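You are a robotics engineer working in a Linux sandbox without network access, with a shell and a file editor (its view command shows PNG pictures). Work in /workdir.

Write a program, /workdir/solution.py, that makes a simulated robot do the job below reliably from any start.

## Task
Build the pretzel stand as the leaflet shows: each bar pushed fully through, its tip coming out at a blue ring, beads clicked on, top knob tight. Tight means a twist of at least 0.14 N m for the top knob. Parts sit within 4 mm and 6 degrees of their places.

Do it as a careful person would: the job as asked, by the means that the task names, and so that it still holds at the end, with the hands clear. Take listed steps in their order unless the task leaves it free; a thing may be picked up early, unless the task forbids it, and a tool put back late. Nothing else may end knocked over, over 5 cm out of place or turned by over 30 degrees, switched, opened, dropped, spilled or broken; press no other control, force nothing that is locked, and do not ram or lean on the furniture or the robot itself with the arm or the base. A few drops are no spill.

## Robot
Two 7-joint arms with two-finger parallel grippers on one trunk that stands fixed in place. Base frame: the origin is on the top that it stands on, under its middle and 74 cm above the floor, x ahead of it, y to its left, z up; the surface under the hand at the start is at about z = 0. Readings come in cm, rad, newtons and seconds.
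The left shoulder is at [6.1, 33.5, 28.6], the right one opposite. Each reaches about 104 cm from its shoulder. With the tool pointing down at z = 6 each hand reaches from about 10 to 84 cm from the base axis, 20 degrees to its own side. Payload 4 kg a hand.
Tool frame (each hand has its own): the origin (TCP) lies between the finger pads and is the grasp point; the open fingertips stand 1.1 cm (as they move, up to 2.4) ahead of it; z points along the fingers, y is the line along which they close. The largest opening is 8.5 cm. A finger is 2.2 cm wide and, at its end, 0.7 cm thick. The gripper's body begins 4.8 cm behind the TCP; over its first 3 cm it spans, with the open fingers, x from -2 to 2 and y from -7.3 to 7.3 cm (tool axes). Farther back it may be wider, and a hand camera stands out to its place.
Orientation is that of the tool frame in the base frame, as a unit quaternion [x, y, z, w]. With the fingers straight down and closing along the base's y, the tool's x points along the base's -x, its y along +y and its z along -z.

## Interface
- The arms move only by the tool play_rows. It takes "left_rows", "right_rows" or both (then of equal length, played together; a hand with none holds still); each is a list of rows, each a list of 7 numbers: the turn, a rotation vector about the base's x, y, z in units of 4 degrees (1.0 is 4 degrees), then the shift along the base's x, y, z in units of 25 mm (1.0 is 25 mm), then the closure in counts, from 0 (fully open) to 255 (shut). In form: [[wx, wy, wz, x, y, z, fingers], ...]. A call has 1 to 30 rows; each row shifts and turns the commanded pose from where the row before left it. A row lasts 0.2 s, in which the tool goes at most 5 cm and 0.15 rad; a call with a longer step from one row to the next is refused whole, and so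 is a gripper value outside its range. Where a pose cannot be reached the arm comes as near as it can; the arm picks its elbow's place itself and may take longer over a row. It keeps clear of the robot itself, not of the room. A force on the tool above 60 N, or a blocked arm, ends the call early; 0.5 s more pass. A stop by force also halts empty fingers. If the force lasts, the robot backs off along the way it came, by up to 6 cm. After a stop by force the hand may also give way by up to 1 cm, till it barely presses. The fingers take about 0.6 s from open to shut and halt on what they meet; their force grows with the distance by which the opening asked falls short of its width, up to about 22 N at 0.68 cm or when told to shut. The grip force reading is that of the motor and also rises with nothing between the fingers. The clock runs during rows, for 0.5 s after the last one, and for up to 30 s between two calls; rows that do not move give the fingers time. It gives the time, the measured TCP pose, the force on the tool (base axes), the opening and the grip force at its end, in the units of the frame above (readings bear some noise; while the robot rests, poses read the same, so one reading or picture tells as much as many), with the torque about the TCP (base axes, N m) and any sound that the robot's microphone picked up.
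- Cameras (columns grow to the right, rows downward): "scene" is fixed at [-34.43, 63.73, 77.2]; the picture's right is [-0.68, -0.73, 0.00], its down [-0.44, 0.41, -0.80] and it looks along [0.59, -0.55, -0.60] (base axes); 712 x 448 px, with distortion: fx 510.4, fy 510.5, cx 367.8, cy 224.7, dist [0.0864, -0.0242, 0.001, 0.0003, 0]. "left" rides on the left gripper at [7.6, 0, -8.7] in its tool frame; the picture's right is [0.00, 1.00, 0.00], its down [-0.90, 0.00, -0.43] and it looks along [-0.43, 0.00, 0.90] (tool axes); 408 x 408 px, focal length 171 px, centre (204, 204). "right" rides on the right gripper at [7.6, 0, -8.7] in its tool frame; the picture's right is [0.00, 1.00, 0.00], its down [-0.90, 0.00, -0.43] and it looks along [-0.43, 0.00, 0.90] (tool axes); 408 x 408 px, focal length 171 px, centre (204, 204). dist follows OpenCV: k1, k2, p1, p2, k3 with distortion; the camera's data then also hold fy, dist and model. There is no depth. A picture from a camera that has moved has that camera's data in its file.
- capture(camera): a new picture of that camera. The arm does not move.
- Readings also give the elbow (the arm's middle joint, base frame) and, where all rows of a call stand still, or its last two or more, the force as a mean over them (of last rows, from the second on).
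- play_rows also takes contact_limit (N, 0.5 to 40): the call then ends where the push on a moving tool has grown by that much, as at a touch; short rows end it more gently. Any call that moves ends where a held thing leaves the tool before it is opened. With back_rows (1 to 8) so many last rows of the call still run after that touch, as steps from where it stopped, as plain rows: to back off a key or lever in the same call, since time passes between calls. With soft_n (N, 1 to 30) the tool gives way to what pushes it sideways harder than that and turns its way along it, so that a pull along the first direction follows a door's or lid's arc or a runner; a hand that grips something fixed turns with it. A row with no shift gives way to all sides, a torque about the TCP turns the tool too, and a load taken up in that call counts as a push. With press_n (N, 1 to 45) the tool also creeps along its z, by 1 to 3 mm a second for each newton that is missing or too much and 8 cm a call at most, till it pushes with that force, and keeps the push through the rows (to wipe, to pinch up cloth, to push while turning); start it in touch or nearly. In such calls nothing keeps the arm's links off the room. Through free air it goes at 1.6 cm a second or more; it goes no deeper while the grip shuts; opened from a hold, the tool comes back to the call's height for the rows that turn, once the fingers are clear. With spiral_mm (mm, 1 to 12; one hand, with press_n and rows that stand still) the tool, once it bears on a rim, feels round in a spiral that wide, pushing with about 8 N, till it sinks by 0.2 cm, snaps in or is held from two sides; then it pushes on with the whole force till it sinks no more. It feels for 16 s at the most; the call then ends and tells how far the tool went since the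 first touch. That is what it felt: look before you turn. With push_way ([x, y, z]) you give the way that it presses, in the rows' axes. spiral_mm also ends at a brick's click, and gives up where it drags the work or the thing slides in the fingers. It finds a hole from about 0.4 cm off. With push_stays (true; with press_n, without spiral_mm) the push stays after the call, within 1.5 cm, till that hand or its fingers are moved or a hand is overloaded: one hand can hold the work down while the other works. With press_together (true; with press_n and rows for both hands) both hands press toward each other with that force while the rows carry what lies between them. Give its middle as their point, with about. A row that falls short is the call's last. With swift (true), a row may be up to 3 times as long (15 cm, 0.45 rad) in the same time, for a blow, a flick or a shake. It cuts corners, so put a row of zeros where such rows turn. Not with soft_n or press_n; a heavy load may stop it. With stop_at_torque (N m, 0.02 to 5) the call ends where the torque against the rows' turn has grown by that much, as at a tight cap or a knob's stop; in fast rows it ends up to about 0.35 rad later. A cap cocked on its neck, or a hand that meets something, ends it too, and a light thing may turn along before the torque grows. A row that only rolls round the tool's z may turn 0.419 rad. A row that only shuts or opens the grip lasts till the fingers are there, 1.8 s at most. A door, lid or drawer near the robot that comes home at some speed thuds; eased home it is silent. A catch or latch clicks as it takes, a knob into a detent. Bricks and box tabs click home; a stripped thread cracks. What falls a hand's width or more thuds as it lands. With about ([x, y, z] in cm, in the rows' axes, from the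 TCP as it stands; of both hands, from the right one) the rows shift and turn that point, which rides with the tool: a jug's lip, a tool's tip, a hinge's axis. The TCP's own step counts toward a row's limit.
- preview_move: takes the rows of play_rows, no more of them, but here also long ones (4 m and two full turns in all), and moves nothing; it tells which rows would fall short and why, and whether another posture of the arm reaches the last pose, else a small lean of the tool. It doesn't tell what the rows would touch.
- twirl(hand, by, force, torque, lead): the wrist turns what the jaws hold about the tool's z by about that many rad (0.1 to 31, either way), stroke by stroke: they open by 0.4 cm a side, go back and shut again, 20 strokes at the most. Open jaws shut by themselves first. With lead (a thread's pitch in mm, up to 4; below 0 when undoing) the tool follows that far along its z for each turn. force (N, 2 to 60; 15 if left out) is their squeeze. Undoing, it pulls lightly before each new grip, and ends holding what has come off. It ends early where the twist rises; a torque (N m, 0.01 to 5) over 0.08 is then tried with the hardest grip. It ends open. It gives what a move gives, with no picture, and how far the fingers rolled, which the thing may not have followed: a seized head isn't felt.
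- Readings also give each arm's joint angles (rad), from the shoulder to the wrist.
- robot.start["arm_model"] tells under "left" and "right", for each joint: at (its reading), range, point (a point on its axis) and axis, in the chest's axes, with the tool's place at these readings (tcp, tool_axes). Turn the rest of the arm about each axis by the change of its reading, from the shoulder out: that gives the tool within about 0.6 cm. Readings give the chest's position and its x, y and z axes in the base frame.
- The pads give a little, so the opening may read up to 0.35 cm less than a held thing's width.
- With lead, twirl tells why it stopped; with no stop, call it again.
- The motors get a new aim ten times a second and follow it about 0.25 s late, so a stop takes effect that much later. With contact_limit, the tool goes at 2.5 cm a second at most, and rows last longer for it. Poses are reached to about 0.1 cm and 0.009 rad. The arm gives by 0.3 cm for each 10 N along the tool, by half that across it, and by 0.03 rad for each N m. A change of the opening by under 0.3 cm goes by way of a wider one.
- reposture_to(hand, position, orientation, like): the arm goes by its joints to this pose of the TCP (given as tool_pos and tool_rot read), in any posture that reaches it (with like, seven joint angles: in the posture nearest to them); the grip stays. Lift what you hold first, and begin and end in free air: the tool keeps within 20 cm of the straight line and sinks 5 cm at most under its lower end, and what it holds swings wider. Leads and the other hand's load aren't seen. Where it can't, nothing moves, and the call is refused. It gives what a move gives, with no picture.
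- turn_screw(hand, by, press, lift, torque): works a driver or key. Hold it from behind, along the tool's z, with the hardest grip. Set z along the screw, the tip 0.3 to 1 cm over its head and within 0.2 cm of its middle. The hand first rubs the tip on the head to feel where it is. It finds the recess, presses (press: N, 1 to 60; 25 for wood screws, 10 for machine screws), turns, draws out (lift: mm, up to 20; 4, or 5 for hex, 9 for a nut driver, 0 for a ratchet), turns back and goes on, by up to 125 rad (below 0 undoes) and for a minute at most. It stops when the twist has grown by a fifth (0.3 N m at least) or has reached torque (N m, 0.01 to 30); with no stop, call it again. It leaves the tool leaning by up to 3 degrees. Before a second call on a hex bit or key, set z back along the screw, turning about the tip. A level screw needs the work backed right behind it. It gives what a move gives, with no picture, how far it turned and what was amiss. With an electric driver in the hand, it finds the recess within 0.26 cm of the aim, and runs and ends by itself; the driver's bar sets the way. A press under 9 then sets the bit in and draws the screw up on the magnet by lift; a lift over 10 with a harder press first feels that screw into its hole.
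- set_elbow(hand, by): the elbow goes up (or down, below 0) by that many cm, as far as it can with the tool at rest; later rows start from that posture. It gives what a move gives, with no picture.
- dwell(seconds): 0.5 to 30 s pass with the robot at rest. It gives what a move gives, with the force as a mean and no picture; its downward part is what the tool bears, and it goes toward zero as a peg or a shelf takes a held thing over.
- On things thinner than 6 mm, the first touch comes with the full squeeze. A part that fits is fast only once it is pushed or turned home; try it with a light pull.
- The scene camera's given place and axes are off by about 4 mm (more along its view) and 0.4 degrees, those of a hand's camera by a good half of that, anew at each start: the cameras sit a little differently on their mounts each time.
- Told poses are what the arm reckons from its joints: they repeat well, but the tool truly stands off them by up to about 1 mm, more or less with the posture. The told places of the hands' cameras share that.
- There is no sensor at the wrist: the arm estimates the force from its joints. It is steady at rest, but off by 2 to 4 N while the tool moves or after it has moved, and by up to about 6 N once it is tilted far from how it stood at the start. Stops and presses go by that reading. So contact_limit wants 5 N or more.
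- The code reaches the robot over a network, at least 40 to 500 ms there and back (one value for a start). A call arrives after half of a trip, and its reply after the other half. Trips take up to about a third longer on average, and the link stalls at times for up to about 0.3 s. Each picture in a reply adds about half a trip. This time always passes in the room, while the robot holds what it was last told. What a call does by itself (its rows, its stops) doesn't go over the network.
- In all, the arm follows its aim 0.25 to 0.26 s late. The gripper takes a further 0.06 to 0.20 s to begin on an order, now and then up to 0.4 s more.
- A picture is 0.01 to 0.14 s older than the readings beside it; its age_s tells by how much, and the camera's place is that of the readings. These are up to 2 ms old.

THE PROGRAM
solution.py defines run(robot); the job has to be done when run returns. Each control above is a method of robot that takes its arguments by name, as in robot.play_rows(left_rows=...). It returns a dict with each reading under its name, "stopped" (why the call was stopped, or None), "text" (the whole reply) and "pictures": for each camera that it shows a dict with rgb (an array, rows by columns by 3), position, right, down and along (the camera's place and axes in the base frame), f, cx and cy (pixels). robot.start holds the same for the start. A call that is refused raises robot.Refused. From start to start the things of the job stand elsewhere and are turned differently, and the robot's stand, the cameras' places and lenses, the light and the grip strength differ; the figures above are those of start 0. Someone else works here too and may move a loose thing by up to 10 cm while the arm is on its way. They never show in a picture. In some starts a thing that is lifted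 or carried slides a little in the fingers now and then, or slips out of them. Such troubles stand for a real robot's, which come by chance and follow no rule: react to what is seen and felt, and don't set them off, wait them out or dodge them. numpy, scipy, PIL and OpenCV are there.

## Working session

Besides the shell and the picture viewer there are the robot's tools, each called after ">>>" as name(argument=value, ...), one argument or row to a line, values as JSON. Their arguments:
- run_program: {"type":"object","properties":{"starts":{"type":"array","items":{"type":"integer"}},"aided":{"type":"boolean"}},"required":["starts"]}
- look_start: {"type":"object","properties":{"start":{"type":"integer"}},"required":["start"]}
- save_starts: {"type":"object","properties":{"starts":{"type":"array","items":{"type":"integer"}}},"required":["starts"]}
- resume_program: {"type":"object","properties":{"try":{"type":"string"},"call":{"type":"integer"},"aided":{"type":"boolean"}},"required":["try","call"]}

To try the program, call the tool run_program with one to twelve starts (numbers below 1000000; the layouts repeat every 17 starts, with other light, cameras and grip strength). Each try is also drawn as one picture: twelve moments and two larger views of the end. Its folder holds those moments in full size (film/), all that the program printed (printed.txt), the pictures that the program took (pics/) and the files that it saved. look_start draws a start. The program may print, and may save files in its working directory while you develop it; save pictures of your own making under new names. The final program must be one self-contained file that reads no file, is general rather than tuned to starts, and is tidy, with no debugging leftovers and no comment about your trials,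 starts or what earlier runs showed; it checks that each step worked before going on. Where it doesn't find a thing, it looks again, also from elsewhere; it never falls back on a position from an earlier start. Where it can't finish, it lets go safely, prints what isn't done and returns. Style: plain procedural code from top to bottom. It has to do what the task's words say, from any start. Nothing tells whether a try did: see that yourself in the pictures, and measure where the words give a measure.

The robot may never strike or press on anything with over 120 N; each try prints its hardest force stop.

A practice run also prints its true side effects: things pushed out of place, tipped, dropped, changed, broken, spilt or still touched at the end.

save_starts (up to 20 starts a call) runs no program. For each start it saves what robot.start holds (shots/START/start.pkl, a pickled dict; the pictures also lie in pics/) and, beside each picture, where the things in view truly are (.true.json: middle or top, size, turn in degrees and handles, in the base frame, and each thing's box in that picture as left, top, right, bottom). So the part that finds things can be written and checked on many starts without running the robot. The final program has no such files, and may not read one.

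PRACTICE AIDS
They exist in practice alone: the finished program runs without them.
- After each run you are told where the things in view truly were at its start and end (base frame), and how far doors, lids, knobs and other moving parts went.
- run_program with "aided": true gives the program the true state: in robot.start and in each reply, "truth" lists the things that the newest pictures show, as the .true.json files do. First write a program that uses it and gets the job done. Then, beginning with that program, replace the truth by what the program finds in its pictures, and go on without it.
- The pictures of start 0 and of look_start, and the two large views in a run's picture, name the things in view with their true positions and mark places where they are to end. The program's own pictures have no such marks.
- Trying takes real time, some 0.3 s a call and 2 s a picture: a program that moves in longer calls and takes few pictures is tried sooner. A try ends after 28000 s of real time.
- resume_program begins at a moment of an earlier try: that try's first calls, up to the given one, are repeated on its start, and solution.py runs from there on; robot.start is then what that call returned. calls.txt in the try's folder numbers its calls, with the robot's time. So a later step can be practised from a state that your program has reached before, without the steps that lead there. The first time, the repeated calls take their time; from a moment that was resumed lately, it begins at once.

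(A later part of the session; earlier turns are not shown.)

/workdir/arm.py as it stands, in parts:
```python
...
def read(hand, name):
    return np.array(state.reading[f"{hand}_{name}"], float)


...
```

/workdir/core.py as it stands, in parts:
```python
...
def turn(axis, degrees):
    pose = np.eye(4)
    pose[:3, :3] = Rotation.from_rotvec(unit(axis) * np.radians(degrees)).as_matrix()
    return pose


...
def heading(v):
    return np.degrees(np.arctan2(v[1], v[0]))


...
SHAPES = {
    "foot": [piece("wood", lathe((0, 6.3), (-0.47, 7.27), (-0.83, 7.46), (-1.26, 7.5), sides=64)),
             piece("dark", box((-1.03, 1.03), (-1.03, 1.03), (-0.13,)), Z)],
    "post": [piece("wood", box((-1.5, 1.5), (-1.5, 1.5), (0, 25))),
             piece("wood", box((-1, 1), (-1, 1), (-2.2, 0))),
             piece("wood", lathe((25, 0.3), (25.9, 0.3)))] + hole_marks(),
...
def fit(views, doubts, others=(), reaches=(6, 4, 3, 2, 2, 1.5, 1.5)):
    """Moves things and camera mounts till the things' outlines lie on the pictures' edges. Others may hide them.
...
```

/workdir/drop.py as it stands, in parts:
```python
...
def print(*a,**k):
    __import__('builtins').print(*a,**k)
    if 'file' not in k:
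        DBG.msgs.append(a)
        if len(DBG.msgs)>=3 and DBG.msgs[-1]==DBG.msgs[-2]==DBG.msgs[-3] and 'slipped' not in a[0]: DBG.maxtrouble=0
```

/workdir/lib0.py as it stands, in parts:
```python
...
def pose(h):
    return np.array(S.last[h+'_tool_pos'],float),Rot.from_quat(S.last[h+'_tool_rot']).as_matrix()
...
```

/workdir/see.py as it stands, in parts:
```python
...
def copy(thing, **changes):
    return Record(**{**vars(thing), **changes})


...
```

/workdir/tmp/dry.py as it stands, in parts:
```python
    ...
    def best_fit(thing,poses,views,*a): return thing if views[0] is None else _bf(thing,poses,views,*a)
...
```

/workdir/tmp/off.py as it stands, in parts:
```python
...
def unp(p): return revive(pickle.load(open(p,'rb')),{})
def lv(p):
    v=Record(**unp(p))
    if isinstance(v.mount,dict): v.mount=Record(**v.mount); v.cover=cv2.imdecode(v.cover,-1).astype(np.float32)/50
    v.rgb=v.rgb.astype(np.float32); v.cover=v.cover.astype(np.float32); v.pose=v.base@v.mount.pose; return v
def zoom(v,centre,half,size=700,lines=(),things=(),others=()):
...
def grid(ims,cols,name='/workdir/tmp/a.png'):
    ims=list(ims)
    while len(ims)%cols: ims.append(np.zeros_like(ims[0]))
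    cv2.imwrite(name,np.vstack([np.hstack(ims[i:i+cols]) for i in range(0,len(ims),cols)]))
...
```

```bash
cd /workdir && sed -n 1,30p runs/039_start112/log.txt | cut -c1-300; awk '$1>=49 && $1<=130' runs/039_start112/calls.log | cut -c1-170; cat tmp/off.py
```

```text
4 == let_go t 5.3 cpu 1 real 9
4 == survey t 5.3 cpu 1 real 9
26   found True foot[27.7,28.5,3.0]m0.99 post[35.2,15.2,1.5]m0.73 bar[37.5,54.7,2.0]m0.99 bar[42.3,52.6,2.2]m0.95 bar[52.0,48.8,2.3]m0.96 bar[47.2,50.8,2.3]m0.94 knob[10.5,17.6,1.8]m0.93 bead[15.2,9.3,1.1]m0.96 bead[19.7,12.0,1.1]m0.98 bead[4.0,11.7,1.1]m1.00 bead[-14.1,9.2,1.1]m0.50 clutter 47
49   found True foot[27.7,28.5,3.0]m0.93 post[35.2,15.2,1.5]m0.69 bar[37.5,54.6,2.0]m0.95 bar[42.3,52.5,2.4]m0.90 bar[47.1,50.6,2.5]m0.86 bar[51.9,48.7,2.5]m0.91 knob[10.5,17.6,1.8]m0.88 bead[15.2,9.3,1.1]m0.89 bead[19.7,12.0,1.1]m0.90 bead[4.0,11.7,1.1]m0.89 bead[-14.0,9.3,1.1]m0.50 clutter 44
49 == set_post t 94.6 cpu 51 real 180
49 - shift_aside post t 94.6 cpu 51 real 180
56   confirm pick [56]  | post m0.94 [35.1  15.17  1.51] d[0.   0.04 0.09] r[-0.1  0.  -0. ] E[-0.04 -0.02  0.01]
64   confirm pick [64]  | post m-1.00 [34.52 14.86  5.96] d[-0. -0. -0.] r[-0.  0.  0.] E[-0.76 -0.66 -0.02]
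64 TROUBLE the post is not where it was expected ['shift_aside:1224', 'pick:1142', 'confirm:1831', 'confirm:1034']
64 == let_go t 147.1 cpu 54 real 237
65 - put_down right t 150.6 cpu 54 real 242
71   confirm put_down [71]  | post m-1.00 [ 21.28 -26.91   6.51] d[ 0. -0. -0.] r[0. 0. 0.] E[ 0.6   0.85 -0.03]
74 == survey t 174.2 cpu 56 real 281
100   found True foot[27.8,28.6,3.0]m0.98 post[20.5,-27.5,1.8]m0.83? bar[47.2,51.1,1.8]m0.96? bar[37.6,54.8,1.8]m0.98 bar[42.3,52.9,1.7]m0.96? bar[52.1,49.1,1.9]m0.95? knob[10.5,17.6,1.8]m0.93 bead[3.9,11.7,1.1]m0.90 bead[15.2,9.4,1.1]m0.93 bead[19.7,12.1,1.0]m0.96 bead[-14.2,9.4,1.0]m0.96 clutter 4
100 == set_post t 225.1 cpu 93 real 382
103   confirm pick [103]  | post m0.93 [ 20.61 -27.58   1.85] d[ 0.    0.08 -0.01] r[ 0.2  0.  -0. ] E[0.12 0.07 0.25]
109   confirm pick [109]  | post m0.88 [ 20.53 -27.72   7.44] d[-0.38 -0.07 -0.18] r[-0.7  1.2 -0. ] E[ 0.03 -0.02  0.07]
114   confirm set_post [114]  | foot m0.92 [27.68 28.36  3.  ] d[ 0.06 -0.22 -0.  ] r[-0.  0.  0.] E[ 0.08 -0.04  0.  ]
121   confirm set_post [120, 121]  | post m0.87 [27.84 28.2   6.43] d[0.17 0.01 0.08] r[ 0.1 -0.4 -0.1] E[ 0.1  -0.06  0.08] | foot m0.97 [27.67 28.37  3.  ] d[-0.01 -0.   -0.  ] r[0. 0. 0.] E[ 0.07 -0.03 -0.  ]
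127   confirm set_post [126, 127]  | post m0.87 [27.74 28.41  6.03] d[-0.    0.01  0.03] r[ 0.1 -0.1 -0. ] E[ 0.05 -0.06  0.08] | foot m0.96 [27.67 28.4   3.  ] d[-0.03  0.02 -0.  ] r[-0.  0.  0.] E[ 0.07  0.   -0.  ]
129   ! glide<set_post<build r F [-0.5, 0.1, -1.5] {'stopped': "stopped in row 7 (right hand): the force on the tool changed by as much as was asked; the commanded pose now lies on 
129 - wiggle right t 297.3 cpu 94 real 475
132   confirm set_post [131, 132]  | post m0.87 [27.66 28.5   5.06] d[ 0.   -0.01 -0.01] r[-0.1 -0.1 -0.1] E[ 0.18 -0.07  0.01] | foot m0.94 [27.64 28.5   3.  ] d[-0.08  0.06 -0.  ] r[-0.  0.  0.] E[ 0.04 -0.   -0.  ]
135   confirm set_post [134, 135]  | post m0.90 [27.64 28.28  5.58] d[ 0.04  0.01 -0.12] r[ 0.1 -0.1  0. ] E[ 0.17 -0.07 -0.07] | foot m0.94 [27.59 28.49  2.99] d[-0.03 -0.04 -0.  ] r[-0.  0.  0.] E[-0.01 -0.01 -0.01]
141   confirm set_post [140, 141]  | post m0.87 [27.61 28.5   6.13] d[-0.03  0.    0.16] r[ 0.1  0.1 -0. ] E[ 0.1  -0.11  0.08] | foot m0.95 [27.59 28.44  2.99] d[ 0.03 -0.03 -0.  ] r[-0.  0.  0.] E[-0.01 -0.06 -0.01]
145   ! glide<set_post<build r F [-0.5, -0.3, -1.2] {'stopped': "stopped in row 7 (right hand): the force on the tool changed by as much as was asked; the commanded pose now lies on 
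145 - wiggle right t 314.9 cpu 95 real 518
148   confirm set_post [147, 148]  | post m0.86 [27.68 28.45  3.07] d[ 0.01  0.   -0.02] r[-0.1 -0.3 -0.1] E[ 0.09 -0.08  0.02] | foot m0.95 [27.68 28.45  2.99] d[ 0.06  0.05 -0.  ] r[-0.  0. -0.] E[ 0.08 -0.05 -0.01]
152   confirm set_post [151, 152]  | post m0.90 [27.7  28.46  3.12] d[0.01 0.02 0.13] r[ 0.   0.2 -0.7] E[ 0.13 -0.07  0.07] | foot m0.99 [27.66 28.44  2.98] d[-0.   -0.02 -0.02] r[-0.  0. -0.] E[ 0.06 -0.06 -0.02]
152 == slide_stand t 325.7 cpu 96 real 542
50 open_to<pick<shift_aside r 116.7 [29.3, -9.68, 39.98] F [-1.0, 0.4, -0.5] T [0.12, -0.31, -0.02] op 5.53 q [0.72, 0.04, -0.06, 1.52, 0.0, 1.58, 1.31]  
51 reposture<try_to_go<go r 122.2 [28.36, -0.14, 27.99] F [0.2, 0.0, -0.8] T [0.0, -0.19, -0.01] op 5.53 q [0.71, 0.16, -0.16, 1.8, -0.15, 1.06, 0.49]  
52 reposture<try_to_go<go r 125.6 [26.16, 3.94, 18.05] F [0.9, 0.8, -0.4] T [0.04, -0.19, 0.13] op 5.53 q [0.72, 0.28, -0.22, 2.08, -0.32, 0.53, -0.32]  
53 reposture<try_to_go<go r 128.8 [25.29, 1.33, 10.49] F [1.3, 0.6, -1.4] T [0.09, -0.19, -0.07] op 5.53 q [0.7, 0.39, -0.31, 2.37, -0.65, 0.01, -0.96]  
54 reposture<try_to_go<go r 132.8 [34.09, 10.05, 7.41] F [0.5, 0.2, -1.3] T [0.06, -0.28, -0.21] op 5.53 q [0.67, 0.67, -0.41, 2.21, -0.55, -0.37, -2.03]  
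55 reposture<try_to_go<go r 135.7 [30.03, 9.35, 6.9] F [1.4, 0.3, -2.2] T [0.48, -0.34, -0.12] op 5.53 q [0.86, 0.8, -0.48, 2.41, -0.61, -0.95, -2.76]  
57 glide<move<take r 138.2 [31.59, 11.17, 4.38] F [1.4, -0.1, -1.9] T [0.08, -0.39, 0.01] op 5.53 q [0.85, 0.88, -0.46, 2.34, -0.56, -0.96, -2.74] {'contact_limit': 15} 
58 glide<move<settle r 139.9 [32.82, 12.57, 2.97] F [1.8, 1.7, 6.1] T [-0.51, 0.34, 0.1] op 5.53 q [0.83, 0.91, -0.44, 2.27, -0.56, -0.9, -2.7] {'contact_limit': 15} 
59 glide<move<settle r 140.8 [32.82, 12.57, 3.02] F [4.5, 1.3, 12.4] T [-1.3, 0.77, 0.02] op 5.53 q [0.83, 0.91, -0.45, 2.27, -0.56, -0.9, -2.71] {'contact_limit': 15} 
60 glide<move<settle r 141.8 [32.76, 12.56, 3.05] F [5.2, 2.5, 19.2] T [-1.9, 1.09, -0.11] op 5.53 q [0.83, 0.91, -0.45, 2.27, -0.56, -0.91, -2.71] {'contact_limit': 15} 
61 glide<move<settle r 142.8 [32.85, 12.52, 3.25] F [0.0, -0.2, 21.8] T [-2.14, 1.64, -0.02] op 5.53 q [0.83, 0.92, -0.47, 2.28, -0.56, -0.95, -2.7] {'contact_limit': 15}
62 shut_on<take<pick r 145.5 [33.23, 12.68, 3.28] F [1.0, 1.0, 15.8] T [-1.95, 2.04, -0.39] op 3.0 q [0.83, 0.92, -0.47, 2.27, -0.58, -0.95, -2.7]  
63 glide<pick<shift_aside r 147.1 [32.6, 12.3, 7.58] F [1.1, 0.9, -3.0] T [0.32, -0.36, -0.13] op 3.0 q [0.83, 0.82, -0.49, 2.33, -0.61, -0.96, -2.7]  
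65 glide<withdraw<let_go l 150.6 [27.64, 17.57, 20.01] F [-2.4, -1.9, -1.6] T [0.34, -0.39, -0.19] op 8.52 q [1.65, 1.06, 2.16, 2.22, -0.82, 1.66, -1.12] {'contact_limit'
66 reposture<try_to_go<go r 153.7 [30.0, 9.42, 6.9] F [0.8, 0.4, -4.2] T [0.37, -0.55, -0.11] op 3.0 q [0.88, 0.79, -0.46, 2.41, -0.62, -0.94, -2.77]  
67 reposture<try_to_go<go r 156.7 [34.12, 10.09, 7.43] F [-0.1, -0.6, -2.3] T [0.21, -0.28, 0.03] op 3.0 q [0.66, 0.67, -0.42, 2.22, -0.54, -0.38, -2.04]  
68 reposture<try_to_go<go r 160.2 [25.3, 1.36, 10.48] F [0.4, 0.3, -3.1] T [0.05, 0.01, -0.1] op 3.0 q [0.72, 0.39, -0.3, 2.36, -0.94, 0.01, -0.68]  
69 reposture<try_to_go<go r 163.8 [26.16, 3.97, 18.13] F [0.0, 0.4, -2.4] T [0.11, -0.09, -0.11] op 3.0 q [0.74, 0.27, -0.19, 2.08, -0.34, 0.54, -0.3]  
70 reposture<try_to_go<go r 167.1 [22.62, -24.09, 8.27] F [-1.5, -0.9, -1.2] T [0.07, -0.38, 0.19] op 3.0 q [0.77, 0.75, -0.02, 2.04, 0.21, 1.14, 0.08]  
72 glide<put_down<let_go r 170.2 [22.63, -24.1, 3.27] F [-1.0, -0.2, -0.9] T [-0.06, -0.22, 0.09] op 3.0 q [0.76, 0.87, -0.01, 2.04, 0.22, 1.01, 0.06] {'contact_limit': 7
73 open_to<put_down<let_go r 171.5 [22.63, -24.09, 3.28] F [-1.0, -0.1, 0.6] T [0.13, -0.38, 0.19] op 5.53 q [0.76, 0.87, -0.01, 2.04, 0.22, 1.01, 0.06]  
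74 glide<withdraw<put_down r 174.2 [24.48, -21.0, 6.84] F [-1.7, 0.1, 0.5] T [0.11, -0.31, 0.13] op 5.53 q [0.78, 0.81, -0.03, 1.93, 0.19, 1.18, 0.08] {'contact_limit': 1
75 reposture<try_to_go<park r 182.4 [29.35, -9.7, 40.03] F [0.1, 0.1, -1.0] T [-0.04, -0.15, -0.26] op 5.53 q [0.78, 0.04, -0.0, 1.52, -0.0, 1.58, -0.26]  
76 reposture<try_to_go<go l 186.2 [26.24, 20.57, 20.32] F [-0.2, -2.6, -1.5] T [0.37, 0.08, -0.38] op 8.52 q [1.23, 0.7, 1.41, 1.99, -0.54, 1.62, -1.6]  
77 reposture<try_to_go<go l 188.9 [30.51, 21.2, 26.22] F [-3.6, -3.7, -2.1] T [0.52, -0.47, -0.42] op 8.52 q [0.81, 0.37, 0.71, 1.76, -0.27, 1.6, -2.04]  
78 reposture<try_to_go<go l 191.7 [36.0, 19.95, 40.01] F [-2.3, -0.8, -2.4] T [0.29, -0.31, -0.14] op 8.52 q [0.47, 0.03, 0.06, 1.54, -0.0, 1.58, -2.5]  
80 look_round<survey<_run_code l 194.1 [36.0, 20.07, 40.02] F [1.0, 0.2, -0.6] T [0.05, 0.07, -0.07] op 8.52 q [0.43, 0.03, 0.03, 1.53, -0.0, 1.58, -1.23]  
82 look_round<survey<_run_code l 196.5 [36.0, 20.01, 39.97] F [-1.1, -1.7, -1.1] T [0.28, -0.07, 0.0] op 8.52 q [0.4, 0.03, -0.01, 1.53, 0.0, 1.58, 0.01]  
84 look_round<survey<_run_code l 198.9 [35.98, 20.0, 39.95] F [-1.1, -4.9, -2.0] T [0.72, -0.18, 0.0] op 8.52 q [0.36, 0.03, -0.04, 1.53, 0.0, 1.58, 1.27]  
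86 look_round<survey<_run_code l 201.3 [35.98, 20.0, 40.0] F [-3.1, -1.1, -0.3] T [0.28, -0.48, -0.03] op 8.52 q [0.33, 0.03, -0.08, 1.53, 0.0, 1.58, 2.52]  
88 reposture<try_to_go<park l 204.3 [30.12, 39.49, 39.99] F [-0.9, -3.5, 0.4] T [0.7, -0.23, -0.05] op 8.52 q [-0.28, -0.15, -0.01, 1.7, -0.0, 1.6, 2.37]  
89 reposture<try_to_go<go r 208.8 [29.58, -9.21, 40.02] F [-1.0, 0.5, 0.1] T [0.2, -0.36, -0.11] op 5.53 q [0.74, 0.05, -0.04, 1.51, 0.0, 1.58, 0.6]  
90 reposture<try_to_go<go r 212.2 [29.79, -8.58, 40.0] F [-0.7, 0.6, -0.9] T [0.01, -0.22, -0.17] op 5.53 q [0.7, 0.06, -0.1, 1.5, 0.0, 1.58, 1.46]  
91 reposture<try_to_go<go r 215.6 [30.0, -8.02, 40.02] F [0.3, -0.1, -0.5] T [0.03, -0.11, -0.19] op 5.53 q [0.66, 0.08, -0.16, 1.48, 0.01, 1.58, 2.33]  
93 look_round<survey<_run_code r 218.0 [29.98, -8.0, 40.01] F [0.1, -0.4, -0.6] T [0.27, -0.24, 0.03] op 5.53 q [0.98, 0.08, 0.2, 1.48, -0.02, 1.59, 1.1]  
95 look_round<survey<_run_code r 220.4 [30.0, -7.97, 40.0] F [0.5, -0.3, -1.1] T [0.19, -0.16, -0.16] op 5.53 q [1.0, 0.08, 0.22, 1.48, -0.02, 1.59, -0.15]  
97 look_round<survey<_run_code r 222.8 [29.98, -8.02, 40.0] F [-0.3, 0.2, -0.8] T [0.03, -0.22, 0.01] op 5.53 q [1.15, 0.07, 0.38, 1.49, -0.02, 1.58, -1.4]  
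99 look_round<survey<_run_code r 225.1 [29.97, -7.98, 40.05] F [0.7, 0.6, -0.5] T [0.01, -0.08, -0.07] op 5.53 q [1.88, 0.11, 1.23, 1.51, -0.11, 1.59, -2.54]  
101 reposture<try_to_go<park l 255.4 [30.15, 39.48, 39.97] F [-2.7, -2.8, -1.5] T [0.6, -0.32, 0.04] op 8.52 q [-0.27, -0.15, -0.0, 1.7, 0.0, 1.6, 1.83]  
102 reposture<try_to_go<go r 258.4 [27.92, -14.92, 7.22] F [0.3, 0.5, 0.9] T [-0.07, -0.17, 0.09] op 5.53 q [1.15, 0.92, 0.47, 1.7, -0.1, 1.35, -2.78]  
104 glide<move<take r 260.9 [26.63, -17.14, 4.88] F [-1.1, 0.0, 1.1] T [0.12, -0.33, 0.11] op 5.53 q [1.14, 0.95, 0.46, 1.79, -0.12, 1.24, -2.76] {'contact_limit': 15} 
105 glide<move<settle r 262.7 [25.89, -18.68, 3.01] F [-0.7, 0.1, 0.4] T [0.08, -0.31, 0.05] op 5.53 q [1.14, 0.97, 0.46, 1.85, -0.12, 1.16, -2.75] {'contact_limit': 15} 
106 glide<move<settle r 263.6 [25.89, -18.69, 3.01] F [-0.6, -0.5, -0.2] T [-0.09, -0.26, 0.21] op 5.53 q [1.14, 0.97, 0.46, 1.84, -0.13, 1.16, -2.76] {'contact_limit': 1
107 shut_on<take<pick r 266.4 [25.87, -18.75, 3.13] F [-0.9, 0.2, 3.6] T [0.03, -0.15, 0.16] op 3.0 q [1.14, 0.97, 0.46, 1.85, -0.13, 1.16, -2.75]  
108 glide<pick<fetch r 267.9 [25.91, -18.74, 9.07] F [-0.8, 0.2, -1.9] T [0.11, -0.12, 0.14] op 3.0 q [1.17, 0.84, 0.5, 1.85, -0.08, 1.28, -2.75]  
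110 reposture<try_to_go<go r 270.4 [28.45, -10.66, 8.34] F [-0.1, -0.9, -2.0] T [-0.05, -0.31, -0.08] op 3.0 q [1.12, 0.86, 0.4, 1.65, -0.13, 1.35, -2.46]  
111 reposture<try_to_go<go r 272.8 [29.81, 1.59, 14.21] F [0.9, 0.0, -2.3] T [-0.13, 0.1, 0.05] op 3.0 q [0.98, 0.74, 0.28, 1.46, -0.35, 1.42, -1.91]  
112 reposture<try_to_go<go r 275.2 [31.37, 11.45, 26.55] F [-0.8, -0.8, -2.2] T [-0.04, -0.38, -0.09] op 3.0 q [0.84, 0.61, 0.13, 1.27, -0.55, 1.49, -1.37]  
113 reposture<try_to_go<go r 276.9 [28.97, 27.64, 20.43] F [-0.1, -1.1, -2.9] T [0.26, -0.12, -0.15] op 3.0 q [0.86, 0.89, -0.02, 1.08, -0.79, 1.3, -1.27]  
115 glide<move<set_post r 279.4 [28.85, 27.32, 16.86] F [0.5, -0.1, -2.3] T [0.2, -0.23, -0.18] op 3.0 q [0.86, 0.92, -0.03, 1.14, -0.8, 1.22, -1.2] {'contact_limit': 15}
116 reposture<try_to_go<go l 282.5 [33.43, 39.59, 34.25] F [-3.0, -1.6, -0.3] T [0.15, -0.44, -0.01] op 8.52 q [-0.31, 0.15, 0.05, 1.63, -0.11, 1.66, 1.14]  
117 reposture<try_to_go<go l 285.4 [35.77, 39.79, 27.91] F [-4.1, -2.7, 0.0] T [0.49, -0.33, 0.16] op 8.52 q [-0.42, 0.46, 0.03, 1.56, -0.21, 1.73, 0.42]  
118 reposture<try_to_go<go l 288.4 [37.0, 39.87, 21.17] F [-1.9, -0.6, -0.1] T [0.34, -0.13, 0.06] op 8.52 q [-0.51, 0.76, 0.0, 1.48, -0.31, 1.79, -0.3]  
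122 glide<move<settle r 290.7 [28.79, 27.55, 16.43] F [-0.3, -0.2, -2.0] T [0.04, -0.31, -0.1] op 3.0 q [0.85, 0.93, -0.03, 1.14, -0.8, 1.22, -1.2] {'contact_limit': 15} 
123 glide<move<settle r 291.6 [28.77, 27.42, 16.37] F [0.0, 0.1, -2.9] T [0.17, -0.13, -0.15] op 3.0 q [0.85, 0.94, -0.04, 1.14, -0.81, 1.22, -1.18] {'contact_limit': 15}
124 glide<move<settle r 292.5 [28.75, 27.44, 16.33] F [0.0, -0.3, -3.0] T [0.17, -0.07, -0.05] op 3.0 q [0.85, 0.94, -0.04, 1.13, -0.8, 1.23, -1.2] {'contact_limit': 15} 
125 glide<move<settle r 293.4 [28.78, 27.53, 16.4] F [-0.3, -0.2, -2.5] T [0.04, -0.14, 0.05] op 3.0 q [0.86, 0.93, -0.03, 1.14, -0.8, 1.22, -1.2] {'contact_limit': 15} 
128 glide<move<settle r 295.2 [28.78, 27.51, 16.37] F [-0.3, -0.1, -3.0] T [-0.02, -0.02, -0.21] op 3.0 q [0.85, 0.94, -0.04, 1.13, -0.8, 1.23, -1.2] {'contact_limit': 15
129 glide<set_post<build r 297.3 [28.88, 27.52, 15.45] F [-0.5, 0.1, -1.5] T [0.05, -0.05, -0.14] op 3.0 q [0.85, 0.95, -0.04, 1.13, -0.8, 1.22, -1.18] {'contact_limit': 
130 wiggle<set_post<build r 302.8 [28.8, 27.53, 15.42] F [-0.2, -0.4, 5.9] T [-0.05, -0.17, 0.01] op 3.0 q [0.84, 0.96, -0.05, 1.13, -0.8, 1.21, -1.18] {'press_n': 7, 'pu
import pickle,glob,sys,json
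import os
SRC=os.environ.get('SRC','/workdir')
for _f in ('core','arm','see','job'): exec(compile(open(f'{SRC}/{_f}.py').read(),_f,'exec'))
np.set_printoptions(precision=2,suppress=True,linewidth=200)
M0={'left':nudge(np.r_[-0.082,-0.161,0.15,np.radians([0.205,0.143,0.103])]),'right':nudge(np.r_[-0.052,0.164,0.298,np.radians([0.182,-0.121,-0.047])])}
import argparse,types
def revive(o,memo):
    if id(o) in memo: return memo[id(o)]
    if isinstance(o,(argparse.Namespace,types.SimpleNamespace)):
        r=memo[id(o)]=Record(); vars(r).update({k:revive(v,memo) for k,v in vars(o).items()}); return r
    if isinstance(o,(list,tuple)): return type(o)(revive(x,memo) for x in o)
    if isinstance(o,dict): return {k:revive(v,memo) for k,v in o.items()}
    return o
def unp(p): return revive(pickle.load(open(p,'rb')),{})
def lv(p):
    v=Record(**unp(p))
    if isinstance(v.mount,dict): v.mount=Record(**v.mount); v.cover=cv2.imdecode(v.cover,-1).astype(np.float32)/50
    v.rgb=v.rgb.astype(np.float32); v.cover=v.cover.astype(np.float32); v.pose=v.base@v.mount.pose; return v
def zoom(v,centre,half,size=700,lines=(),things=(),others=()):
    p,d=project(v,[centre]); r=half*v.focal/d[0]; s=size/(2*r); o=p[0]-r
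    A=np.array([[s,0,-s*o[0]],[0,s,-s*o[1]]]); im=cv2.warpAffine(np.clip(v.rgb[...,::-1],0,255).astype(np.uint8),A,(size,size),flags=cv2.INTER_CUBIC)
    for L in lines:
        for q in (project(v,L)[0]-o)*s: cv2.circle(im,tuple(np.round(q).astype(int)),1,(0,255,0),-1)
    if things:
      for e in measure(v,things,[o for o in others if o not in things],1.5,defaultdict(float)):
        for q,of,st in zip((e.pixels-o)*s,e.offset,e.strength): cv2.circle(im,tuple(np.round(q).astype(int)),1,(0,255,0) if st>8 and abs(of)<1 else (0,0,255),-1)
    return im
def grid(ims,cols,name='/workdir/tmp/a.png'):
    ims=list(ims)
    while len(ims)%cols: ims.append(np.zeros_like(ims[0]))
    cv2.imwrite(name,np.vstack([np.hstack(ims[i:i+cols]) for i in range(0,len(ims),cols)]))
def old(p,hand=None):
    d=pickle.load(open(p,'rb'))
    return d
def shapefit(vs,make,p0,pose0,doubt,steps=None,others=()):
    from scipy.optimize import minimize
    def cost(p,ret=False):
        t=Record(shape=make(p),pose=pose0.copy(),doubt=doubt); fit(vs,[t,*others],reaches=(3,2,1.5))
        es=[e for v in vs for e in measure(v,[t,*others],2) if e.thing is t]; o=np.hstack([e.offset for e in es]); s=np.hstack([e.strength for e in es])
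        c=np.mean(np.log(1+(o[s>10]/0.3)**2))
        return (t,c,np.median(abs(o[s>10]))) if ret else c
    r=minimize(cost,p0,method='Nelder-Mead',options=dict(maxfev=150,initial_simplex=np.vstack([p0,p0+0.1*np.eye(len(p0))])))
    t,c,m=cost(r.x,True); print(np.round(r.x,3),'pose',t.pose[:3,3],round(heading(t.pose[:3,0]),2),'cost',round(c,3),'from',round(cost(p0),3),'med',round(m,2),'match',round(t.match,2)); return t
def lv4(name,hand):
    p,_=pickle.load(open(f'/workdir/runs/004_start0/{name}.pkl','rb'))
    T=frame(p['position'],p['along'],np.array(p['right'])); cov=np.zeros((408,408),np.float32); cov[228:]=1
    v=Record(rgb=p['rgb'].astype(np.float32),base=T,mount=Record(pose=M0[hand],doubt=[0]*6),centre=np.array([203.5,203.5]),focal=p['f'],covered=cov); v.pose=v.base@v.mount.pose; return v
def offline(start=0):
    st=pickle.load(open(f'/workdir/shots/{start}/start.pkl','rb'))
    begin(Record(start=st)); state.reading=dict(st); return st
def setq(hand,q,opening=None):
    q=np.array(q,float); T=kinematics(hand,q[None])[2][0]; r=state.reading
    r[hand+'_joint angles']=q; r[hand+'_tool_pos']=T[:3,3]; r[hand+'_tool_rot']=Rotation.from_matrix(T[:3,:3]).as_quat()
    if opening is not None: r[hand+'_opening']=opening
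def full_stand(x,y,h,n=4):
    P=frame([x,y,3],Z,level(h)); th=[new_thing('foot',P),new_thing('post',P)]
    for k in range(n): th+=[new_thing('bar',P@entry(k)),new_thing('bead',P@entry(k)@shift(0,0,11.5))]
    return th
def fake():
    """travel without a robot"""
    def call(name,**k):
        if name=='reposture_to': setq(k['hand'],k['like'])
        for hand,load in state.load.items():
            if load: load.pose=tool(hand)@load.in_hand
        return {**state.reading,'stopped':None}
    globals()['call']=call
    state.robot=Record(Refused=KeyError)
RUNS={0:'026_start0',1:'026_start18',2:'026_start19',3:'026_start3',4:'026_start21',5:'026_start22',6:'026_start23',7:'026_start24',8:'026_start25',9:'026_start9',10:'027_start27',11:'026_start28',12:'027_start29',13:'027_start30',14:'027_start31',15:'027_start32',16:'027_start33'}
def survey_views(s,n=12):
    offline(s); vs=[lv(f) for f in sorted(glob.glob(f'/workdir/runs/{RUNS[s]}/v*.pkl'))[:n]]
    for v in vs: v.mount=state.mount[v.hand]
    return vs
sys.path.insert(0,'/workdir/tmp'); from truth import truth
```

```bash
cd /workdir && export OMP_NUM_THREADS=1 OPENBLAS_NUM_THREADS=1 && cat tmp/truth.py; python3 - <<'E'
exec(open('/workdir/tmp/off.py').read())
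v=lv('/workdir/runs/039_start112/v0114.pkl')
for x in v.truth: print(x)
E
for r in runs/03[0-59]_*; do n=$(grep -c 'wiggle right' $r/log.txt 2>/dev/null); c=$(grep -c 'confirm set_post' $r/log.txt 2>/dev/null); echo $r wiggles $n confirms $c $(grep -E 'TROUBLE the post' $r/log.txt | cut -c1-70); done
```

```text
import json,glob
def truth(s):
    th={}
    for f in glob.glob(f'/workdir/shots/{s}/pics/*.true.json'):
        for t in json.load(open(f))['things']: th[(t['name'],tuple(t['centre']))]=t
    return [th[k] for k in sorted(th)]
if __name__=='__main__':
  for s in range(17):
    print(s,' '.join(f"{t['name'].split()[-1][:4]}({t['centre'][0]:.0f},{t['centre'][1]:.0f}"+(f",{t['yaw']:.0f})" if t['name'].split()[-1] in('post','rest','leaflet') else ')') for t in truth(s)))
{'name': 'round foot', 'centre': [27.6, 28.4, 1.5], 'size': [15.0, 15.0, 3.0], 'yaw': 60.0, 'tilt': 0, 'foot_top_z': [0.0, 3.0]}
{'name': 'square post', 'centre': [27.7, 28.7, 21.8], 'size': [3.0, 3.0, 28.1], 'yaw': 142.0, 'tilt': 1, 'foot_top_z': [7.8, 35.9]}
{'name': 'hanging bar', 'centre': [37.0, 53.4, 2.0], 'size': [2.3, 2.3, 21.1], 'yaw': 158.0, 'tilt': 90, 'foot_top_z': [0.7, 3.3]}
{'name': 'hanging bar', 'centre': [41.7, 51.5, 2.0], 'size': [2.3, 2.3, 21.1], 'yaw': -22.0, 'tilt': 90, 'foot_top_z': [0.7, 3.3]}
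{'name': 'hanging bar', 'centre': [46.6, 49.6, 2.0], 'size': [2.3, 2.3, 21.1], 'yaw': -22.0, 'tilt': 90, 'foot_top_z': [0.7, 3.3]}
{'name': 'hanging bar', 'centre': [51.4, 47.7, 2.0], 'size': [2.3, 2.3, 21.1], 'yaw': -22.0, 'tilt': 90, 'foot_top_z': [0.7, 3.3]}
{'name': 'end bead', 'centre': [19.6, 12.0, 1.1], 'size': [2.3, 2.3, 2.1], 'yaw': 60.0, 'tilt': 0, 'foot_top_z': [0.0, 2.1]}
{'name': 'end bead', 'centre': [15.1, 9.3, 1.1], 'size': [2.3, 2.3, 2.1], 'yaw': 66.0, 'tilt': 0, 'foot_top_z': [0.0, 2.1]}
{'name': 'end bead', 'centre': [3.8, 11.6, 1.1], 'size': [2.3, 2.3, 2.1], 'yaw': -51.0, 'tilt': 0, 'foot_top_z': [0.0, 2.1]}
{'name': 'end bead', 'centre': [-14.3, 9.2, 1.1], 'size': [2.3, 2.3, 2.1], 'yaw': 131.0, 'tilt': 0, 'foot_top_z': [0.0, 2.1]}
{'name': 'top knob', 'centre': [10.4, 17.6, 1.8], 'size': [3.5, 3.5, 3.6], 'yaw': 120.0, 'tilt': 0, 'foot_top_z': [0.0, 3.6]}
{'name': 'bar rest', 'centre': [44.4, 50.9, 1.0], 'size': [12.0, 19.6, 2.0], 'yaw': -112.0, 'tilt': 0, 'foot_top_z': [0.0, 2.0]}
{'name': 'leaflet', 'centre': [69.3, 33.1, 13.3], 'size': [42.0, 19.3, 26.5], 'yaw': -131.0, 'tilt': 0, 'foot_top_z': [0.0, 26.5]}
runs/030_start1 wiggles 0 confirms 12 140 TROUBLE the post did not go into the foot ['set_post:1134'] 182 TROUBLE the post is not where it was expected ['fetch:1106', 'pick
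runs/030_start10 wiggles 0 confirms 5 56 TROUBLE the post is not where it was expected ['shift_aside:1086',
runs/030_start11 wiggles 0 confirms 3
runs/030_start3 wiggles 0 confirms 12 133 TROUBLE the post did not go into the foot ['set_post:1134'] 177 TROUBLE the post is not where it was expected ['fetch:1106', 'pick
runs/030_start8 wiggles 0 confirms 0
runs/031_start1 wiggles 0 confirms 5 60 TROUBLE the post is not where it was expected ['fetch:1108', 'pick: 103 TROUBLE the post slipped out of the right hand ['try_to_go:527', '
runs/031_start10 wiggles 0 confirms 5
runs/031_start11 wiggles 0 confirms 5
runs/031_start3 wiggles 0 confirms 8
runs/031_start8 wiggles 0 confirms 5
runs/032_start1 wiggles 0 confirms 5
runs/032_start10 wiggles 1 confirms 5
runs/032_start11 wiggles 0 confirms 5
runs/032_start13 wiggles 0 confirms 5
runs/032_start3 wiggles 0 confirms 5
runs/032_start6 wiggles 1 confirms 5 69 TROUBLE the post slipped out of the right hand ['try_to_go:537', '<
runs/033_start16 wiggles 0 confirms 5
runs/033_start21 wiggles 0 confirms 5
runs/033_start26 wiggles 1 confirms 8 60 TROUBLE the post is not where it was expected ['fetch:1145', 'pick:
runs/033_start31 wiggles 0 confirms 5
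runs/033_start41 wiggles 0 confirms 5
runs/033_start46 wiggles 1 confirms 5
runs/034_start15 wiggles 0 confirms 0 70 TROUBLE the post slipped in the right hand ['try_to_go:534', '<gene 139 TROUBLE the post slipped in the right hand ['try_to_go:534', '<gen
runs/034_start2 wiggles 0 confirms 0 72 TROUBLE the post slipped in the right hand ['try_to_go:534', '<gene
runs/034_start5 wiggles 0 confirms 0 73 TROUBLE the post slipped in the right hand ['try_to_go:534', '<gene
runs/035_start15 wiggles 0 confirms 5 71 TROUBLE the post slipped in the right hand ['try_to_go:534', '<gene 129 TROUBLE the post slipped in the right hand ['try_to_go:534', '<gen
runs/035_start2 wiggles 1 confirms 8
runs/035_start5 wiggles 1 confirms 8 69 TROUBLE the post slipped in the right hand ['try_to_go:534', '<gene
runs/039_start111 wiggles 0 confirms 5
runs/039_start112 wiggles 2 confirms 8 64 TROUBLE the post is not where it was expected ['shift_aside:1224',
runs/039_start113 wiggles 0 confirms 5
```

```bash
cd /workdir && export OMP_NUM_THREADS=1 OPENBLAS_NUM_THREADS=1 && cat > tmp/sock.py <<'E'
exec(open('/workdir/tmp/off.py').read())
import re
def err(p,y): return (heading(p[:3,0])-y+45)%90-45
out=[]
for r in sorted(glob.glob('/workdir/runs/03[0-59]_*')):
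    if not os.path.exists(r+'/log.txt'): continue
    L=[l for l in open(r+'/log.txt') if 'confirm set_post' in l]
    for i,l in enumerate(L):
        if '| post' in l: continue
        n=int(l.split()[0]); f=f'{r}/c{n:04d}.pkl'
        if not os.path.exists(f): continue
        try:
            c=unp(f); vs=[lv(f'{r}/v{k:04d}.pkl') for k in c['views']]
        except Exception as e: print(r,e); continue
        T=[x for x in (vs[0].truth or []) if 'foot' in x['name']]
        if not T: continue
        y=T[0]['yaw']; foot=c['doubts'][0][0]; foot.shape=SHAPES['foot']
        others=[t for t in c['things'] if t.kind=='post']
        for t in others: t.shape=SHAPES['post']
        res=[]
        for d in (0.5,3,10):
            t=copy(foot); fit(vs,{t:[.7,.7,.01,0,0,d]},others); res.append(err(t.pose,y))
        t=best_fit(foot,[foot.pose@turn(Z,a) for a in (0,15,-15,30,-30)],vs,lambda t:{t:[.7,.7,.01,0,0,10]},others); res.append(err(t.pose,y))
        n2=[int(x.split()[0]) for x in L[i+1:i+2]]
        e2=None
        if n2:
            c2=unp(f'{r}/c{n2[0]:04d}.pkl'); v2=[lv(f'{r}/v{k:04d}.pkl') for k in c2['views']]
            p2=[t for t,_ in c2['doubts'] if t.kind=='post']
            for t in p2: t.shape=SHAPES['post']
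            t=copy(foot); t.pose=[t for t,_ in c2['doubts'] if t.kind=='foot'][0].pose
            fit(v2[:1],{t:[.7,.7,.01,0,0,10]},p2); e2=round(err(t.pose,y),1)
        print(r[14:],n,'before',round(err(foot.pose,y),1),'fits',np.round(res,1),'low view',e2,flush=True)
        out.append(zoom(vs[0],foot.pose[:3,3],3,260,things=[foot],others=others))
grid(out[:24],6)
E
python3 tmp/sock.py
```

```text
031_start1 153 before 0.8 fits [0.8 1.5 2.  2.5] low view 2.8
031_start10 90 before -2.2 fits [-2.1 -0.2  0.5  1.9] low view 1.2
031_start11 87 before -0.3 fits [-0.3 -0.3 -0.3 -0.3] low view -0.4
031_start3 71 before 0.9 fits [ 0.9  0.3 -0.  -0. ] low view 1.4
031_start8 71 before -1.0 fits [-0.9  0.1  0.7 -0. ] low view 1.8
032_start1 70 before 0.9 fits [ 0.9  1.   1.2 -0.4] low view -0.2
032_start10 89 before -2.2 fits [-2.1  0.5  1.6  1.6] low view 0.1
032_start11 87 before -0.6 fits [-0.6 -0.2 -0.2 -0.2] low view 0.3
032_start13 71 before -0.8 fits [-0.8 -0.1  0.3 -0.6] low view 0.1
032_start3 68 before 0.3 fits [0.3 0.5 0.6 0.6] low view 0.8
032_start6 117 before -3.4 fits [-3.3 -1.4 -0.5 -0.5] low view 0.1
033_start16 68 before 0.8 fits [0.8 0.3 0.1 0.1] low view -2.5
033_start21 71 before 0.7 fits [ 0.7 -0.5 -1.  -1. ] low view 0.4
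033_start26 105 before 0.8 fits [ 0.7 -0.3 -0.5  0.6] low view 1.4
033_start31 68 before -0.9 fits [-0.8 -0.1  0.4  0.4] low view 1.2
033_start41 69 before 1.0 fits [1.  0.5 0.4 0.4] low view 1.6
033_start46 66 before -7.2 fits [-7.1 -3.9 -0.8 -0.8] low view -3.3
035_start15 190 before -1.2 fits [-1.2 -0.8 -0.3  0.1] low view -0.5
035_start2 72 before 6.4 fits [ 6.4  5.2  2.7 -5.3] low view 3.6
035_start2 127 before -1.4 fits [-1.4 -0.7  0.6  0.6] low view 0.1
035_start2 191 before 0.2 fits [0.2 0.  0.4 0.4] low view 1.4
035_start5 131 before 2.4 fits [2.4 2.7 4.7 4.7] low view 2.0
039_start111 69 before 0.4 fits [ 0.4 -0.4 -0.6 -0.9] low view 0.2
039_start112 114 before -8.9 fits [-8.8 -5.2  0.2  3.3] low view -2.6
039_start113 86 before 0.2 fits [ 0.2  0.  -0.1 -0.1] low view -0.8
```

View /workdir/tmp/a.png

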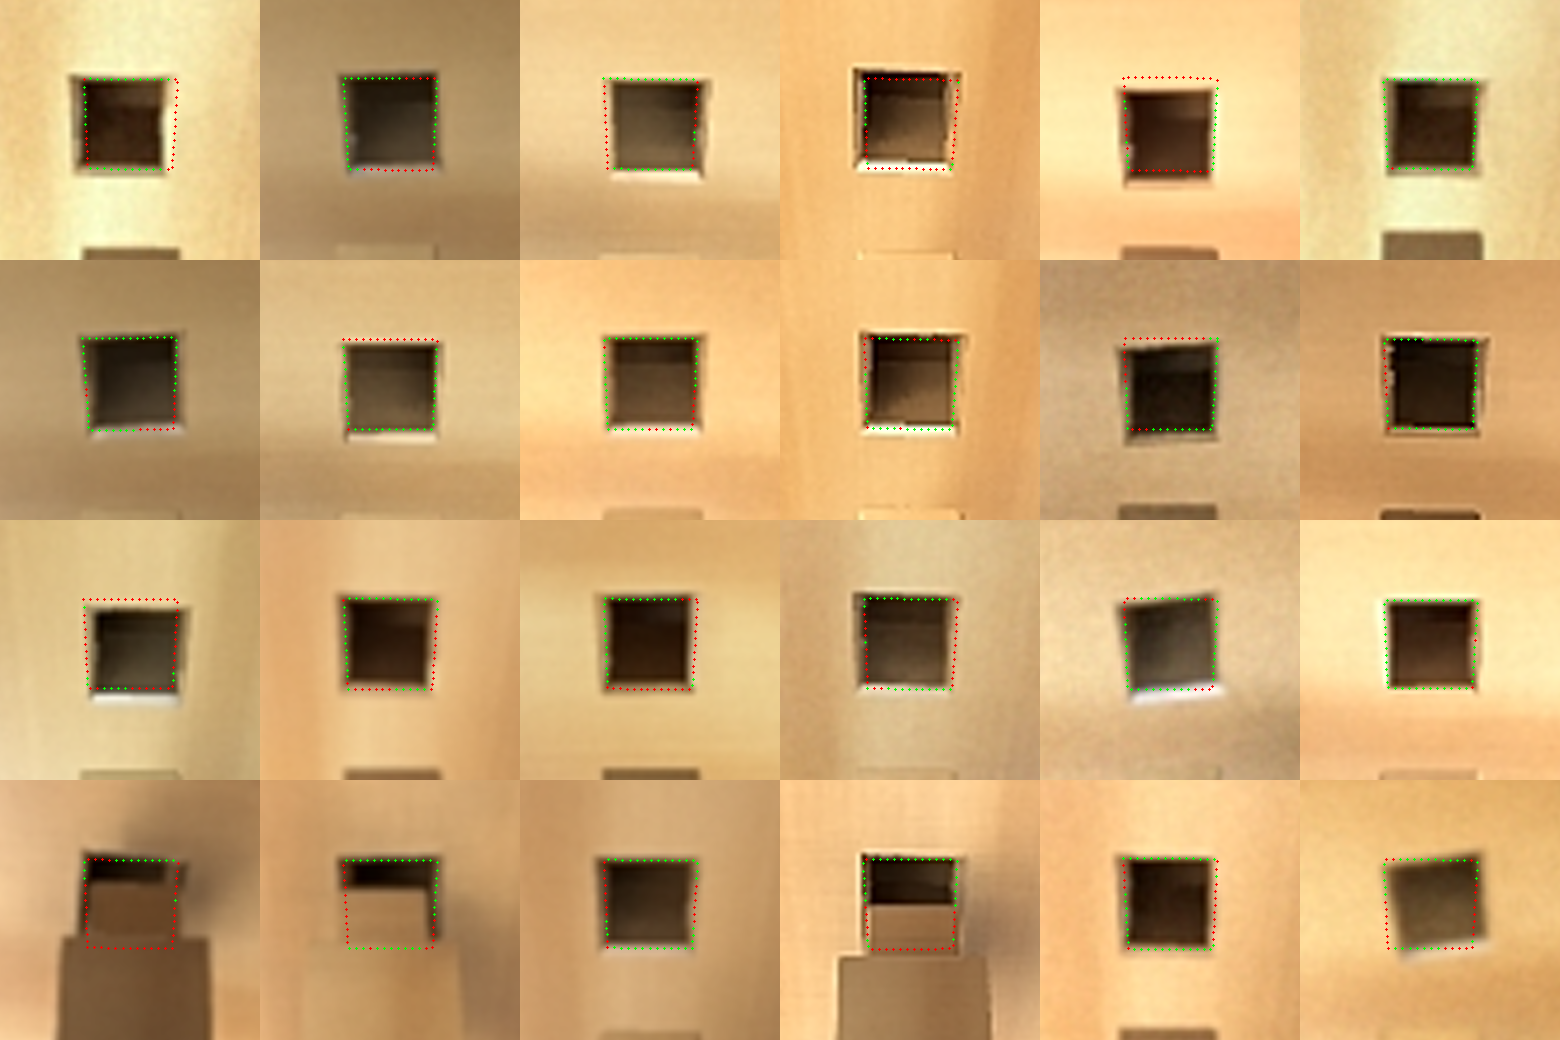

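```bash
cd /workdir && export OMP_NUM_THREADS=1 OPENBLAS_NUM_THREADS=1 && cat > tmp/sock2.py <<'E'
exec(open('/workdir/tmp/off.py').read())
def err(p,y): return (heading(p[:3,0])-y+45)%90-45
R=defaultdict(list)
for r in sorted(glob.glob('/workdir/runs/03[0-59]_*')):
    if not os.path.exists(r+'/log.txt'): continue
    L=[l for l in open(r+'/log.txt') if 'confirm set_post' in l]
    for i,l in enumerate(L):
        if '| post' in l: continue
        n=int(l.split()[0]); f=f'{r}/c{n:04d}.pkl'
        if not os.path.exists(f): continue
        c=unp(f); vs=[lv(f'{r}/v{k:04d}.pkl') for k in c['views']]
        T=[x for x in (vs[0].truth or []) if 'foot' in x['name']]
        if not T: continue
        y=T[0]['yaw']; foot=c['doubts'][0][0]; foot.shape=SHAPES['foot']
        others=[t for t in c['things'] if t.kind=='post']
        for t in others: t.shape=SHAPES['post']
        for d,rep in ((10,1),(10,2),(20,1),(20,2)):
            for a in (0,10,-10,18,-18,28,-28):
                t=copy(foot,pose=foot.pose@turn(Z,a-(err(foot.pose,y) if a else 0)))
                for _ in range(rep): fit(vs,{t:[.7,.7,.01,0,0,d]},others)
                R[d,rep,abs(a)].append(abs(err(t.pose,y)))
for k,v in R.items(): print(k,np.round(np.percentile(v,[50,75,90,100]),1))
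E
python3 tmp/sock2.py
```

```text
(10, 1, 0) [0.5 0.8 1.8 4.7]
(10, 1, 10) [0.8 1.3 2.3 6.6]
(10, 1, 18) [ 1.3  2.1  5.4 17.4]
(10, 1, 28) [20.  22.1 22.7 27.5]
(10, 2, 0) [0.5 0.7 1.6 5.8]
(10, 2, 10) [0.5 1.  2.2 5.9]
(10, 2, 18) [ 0.5  1.   2.5 16.9]
(10, 2, 28) [ 2.1  3.8 14.3 27.6]
(20, 1, 0) [0.5 0.8 1.9 5. ]
(20, 1, 10) [0.6 1.  2.2 6.3]
(20, 1, 18) [ 0.7  1.4  3.9 17.1]
(20, 1, 28) [16.8 20.7 21.7 27.5]
(20, 2, 0) [0.5 0.8 1.7 5.6]
(20, 2, 10) [0.5 0.9 2.2 5.9]
(20, 2, 18) [ 0.5  0.9  2.1 12.9]
(20, 2, 28) [ 0.6  1.5  8.1 27.5]
```

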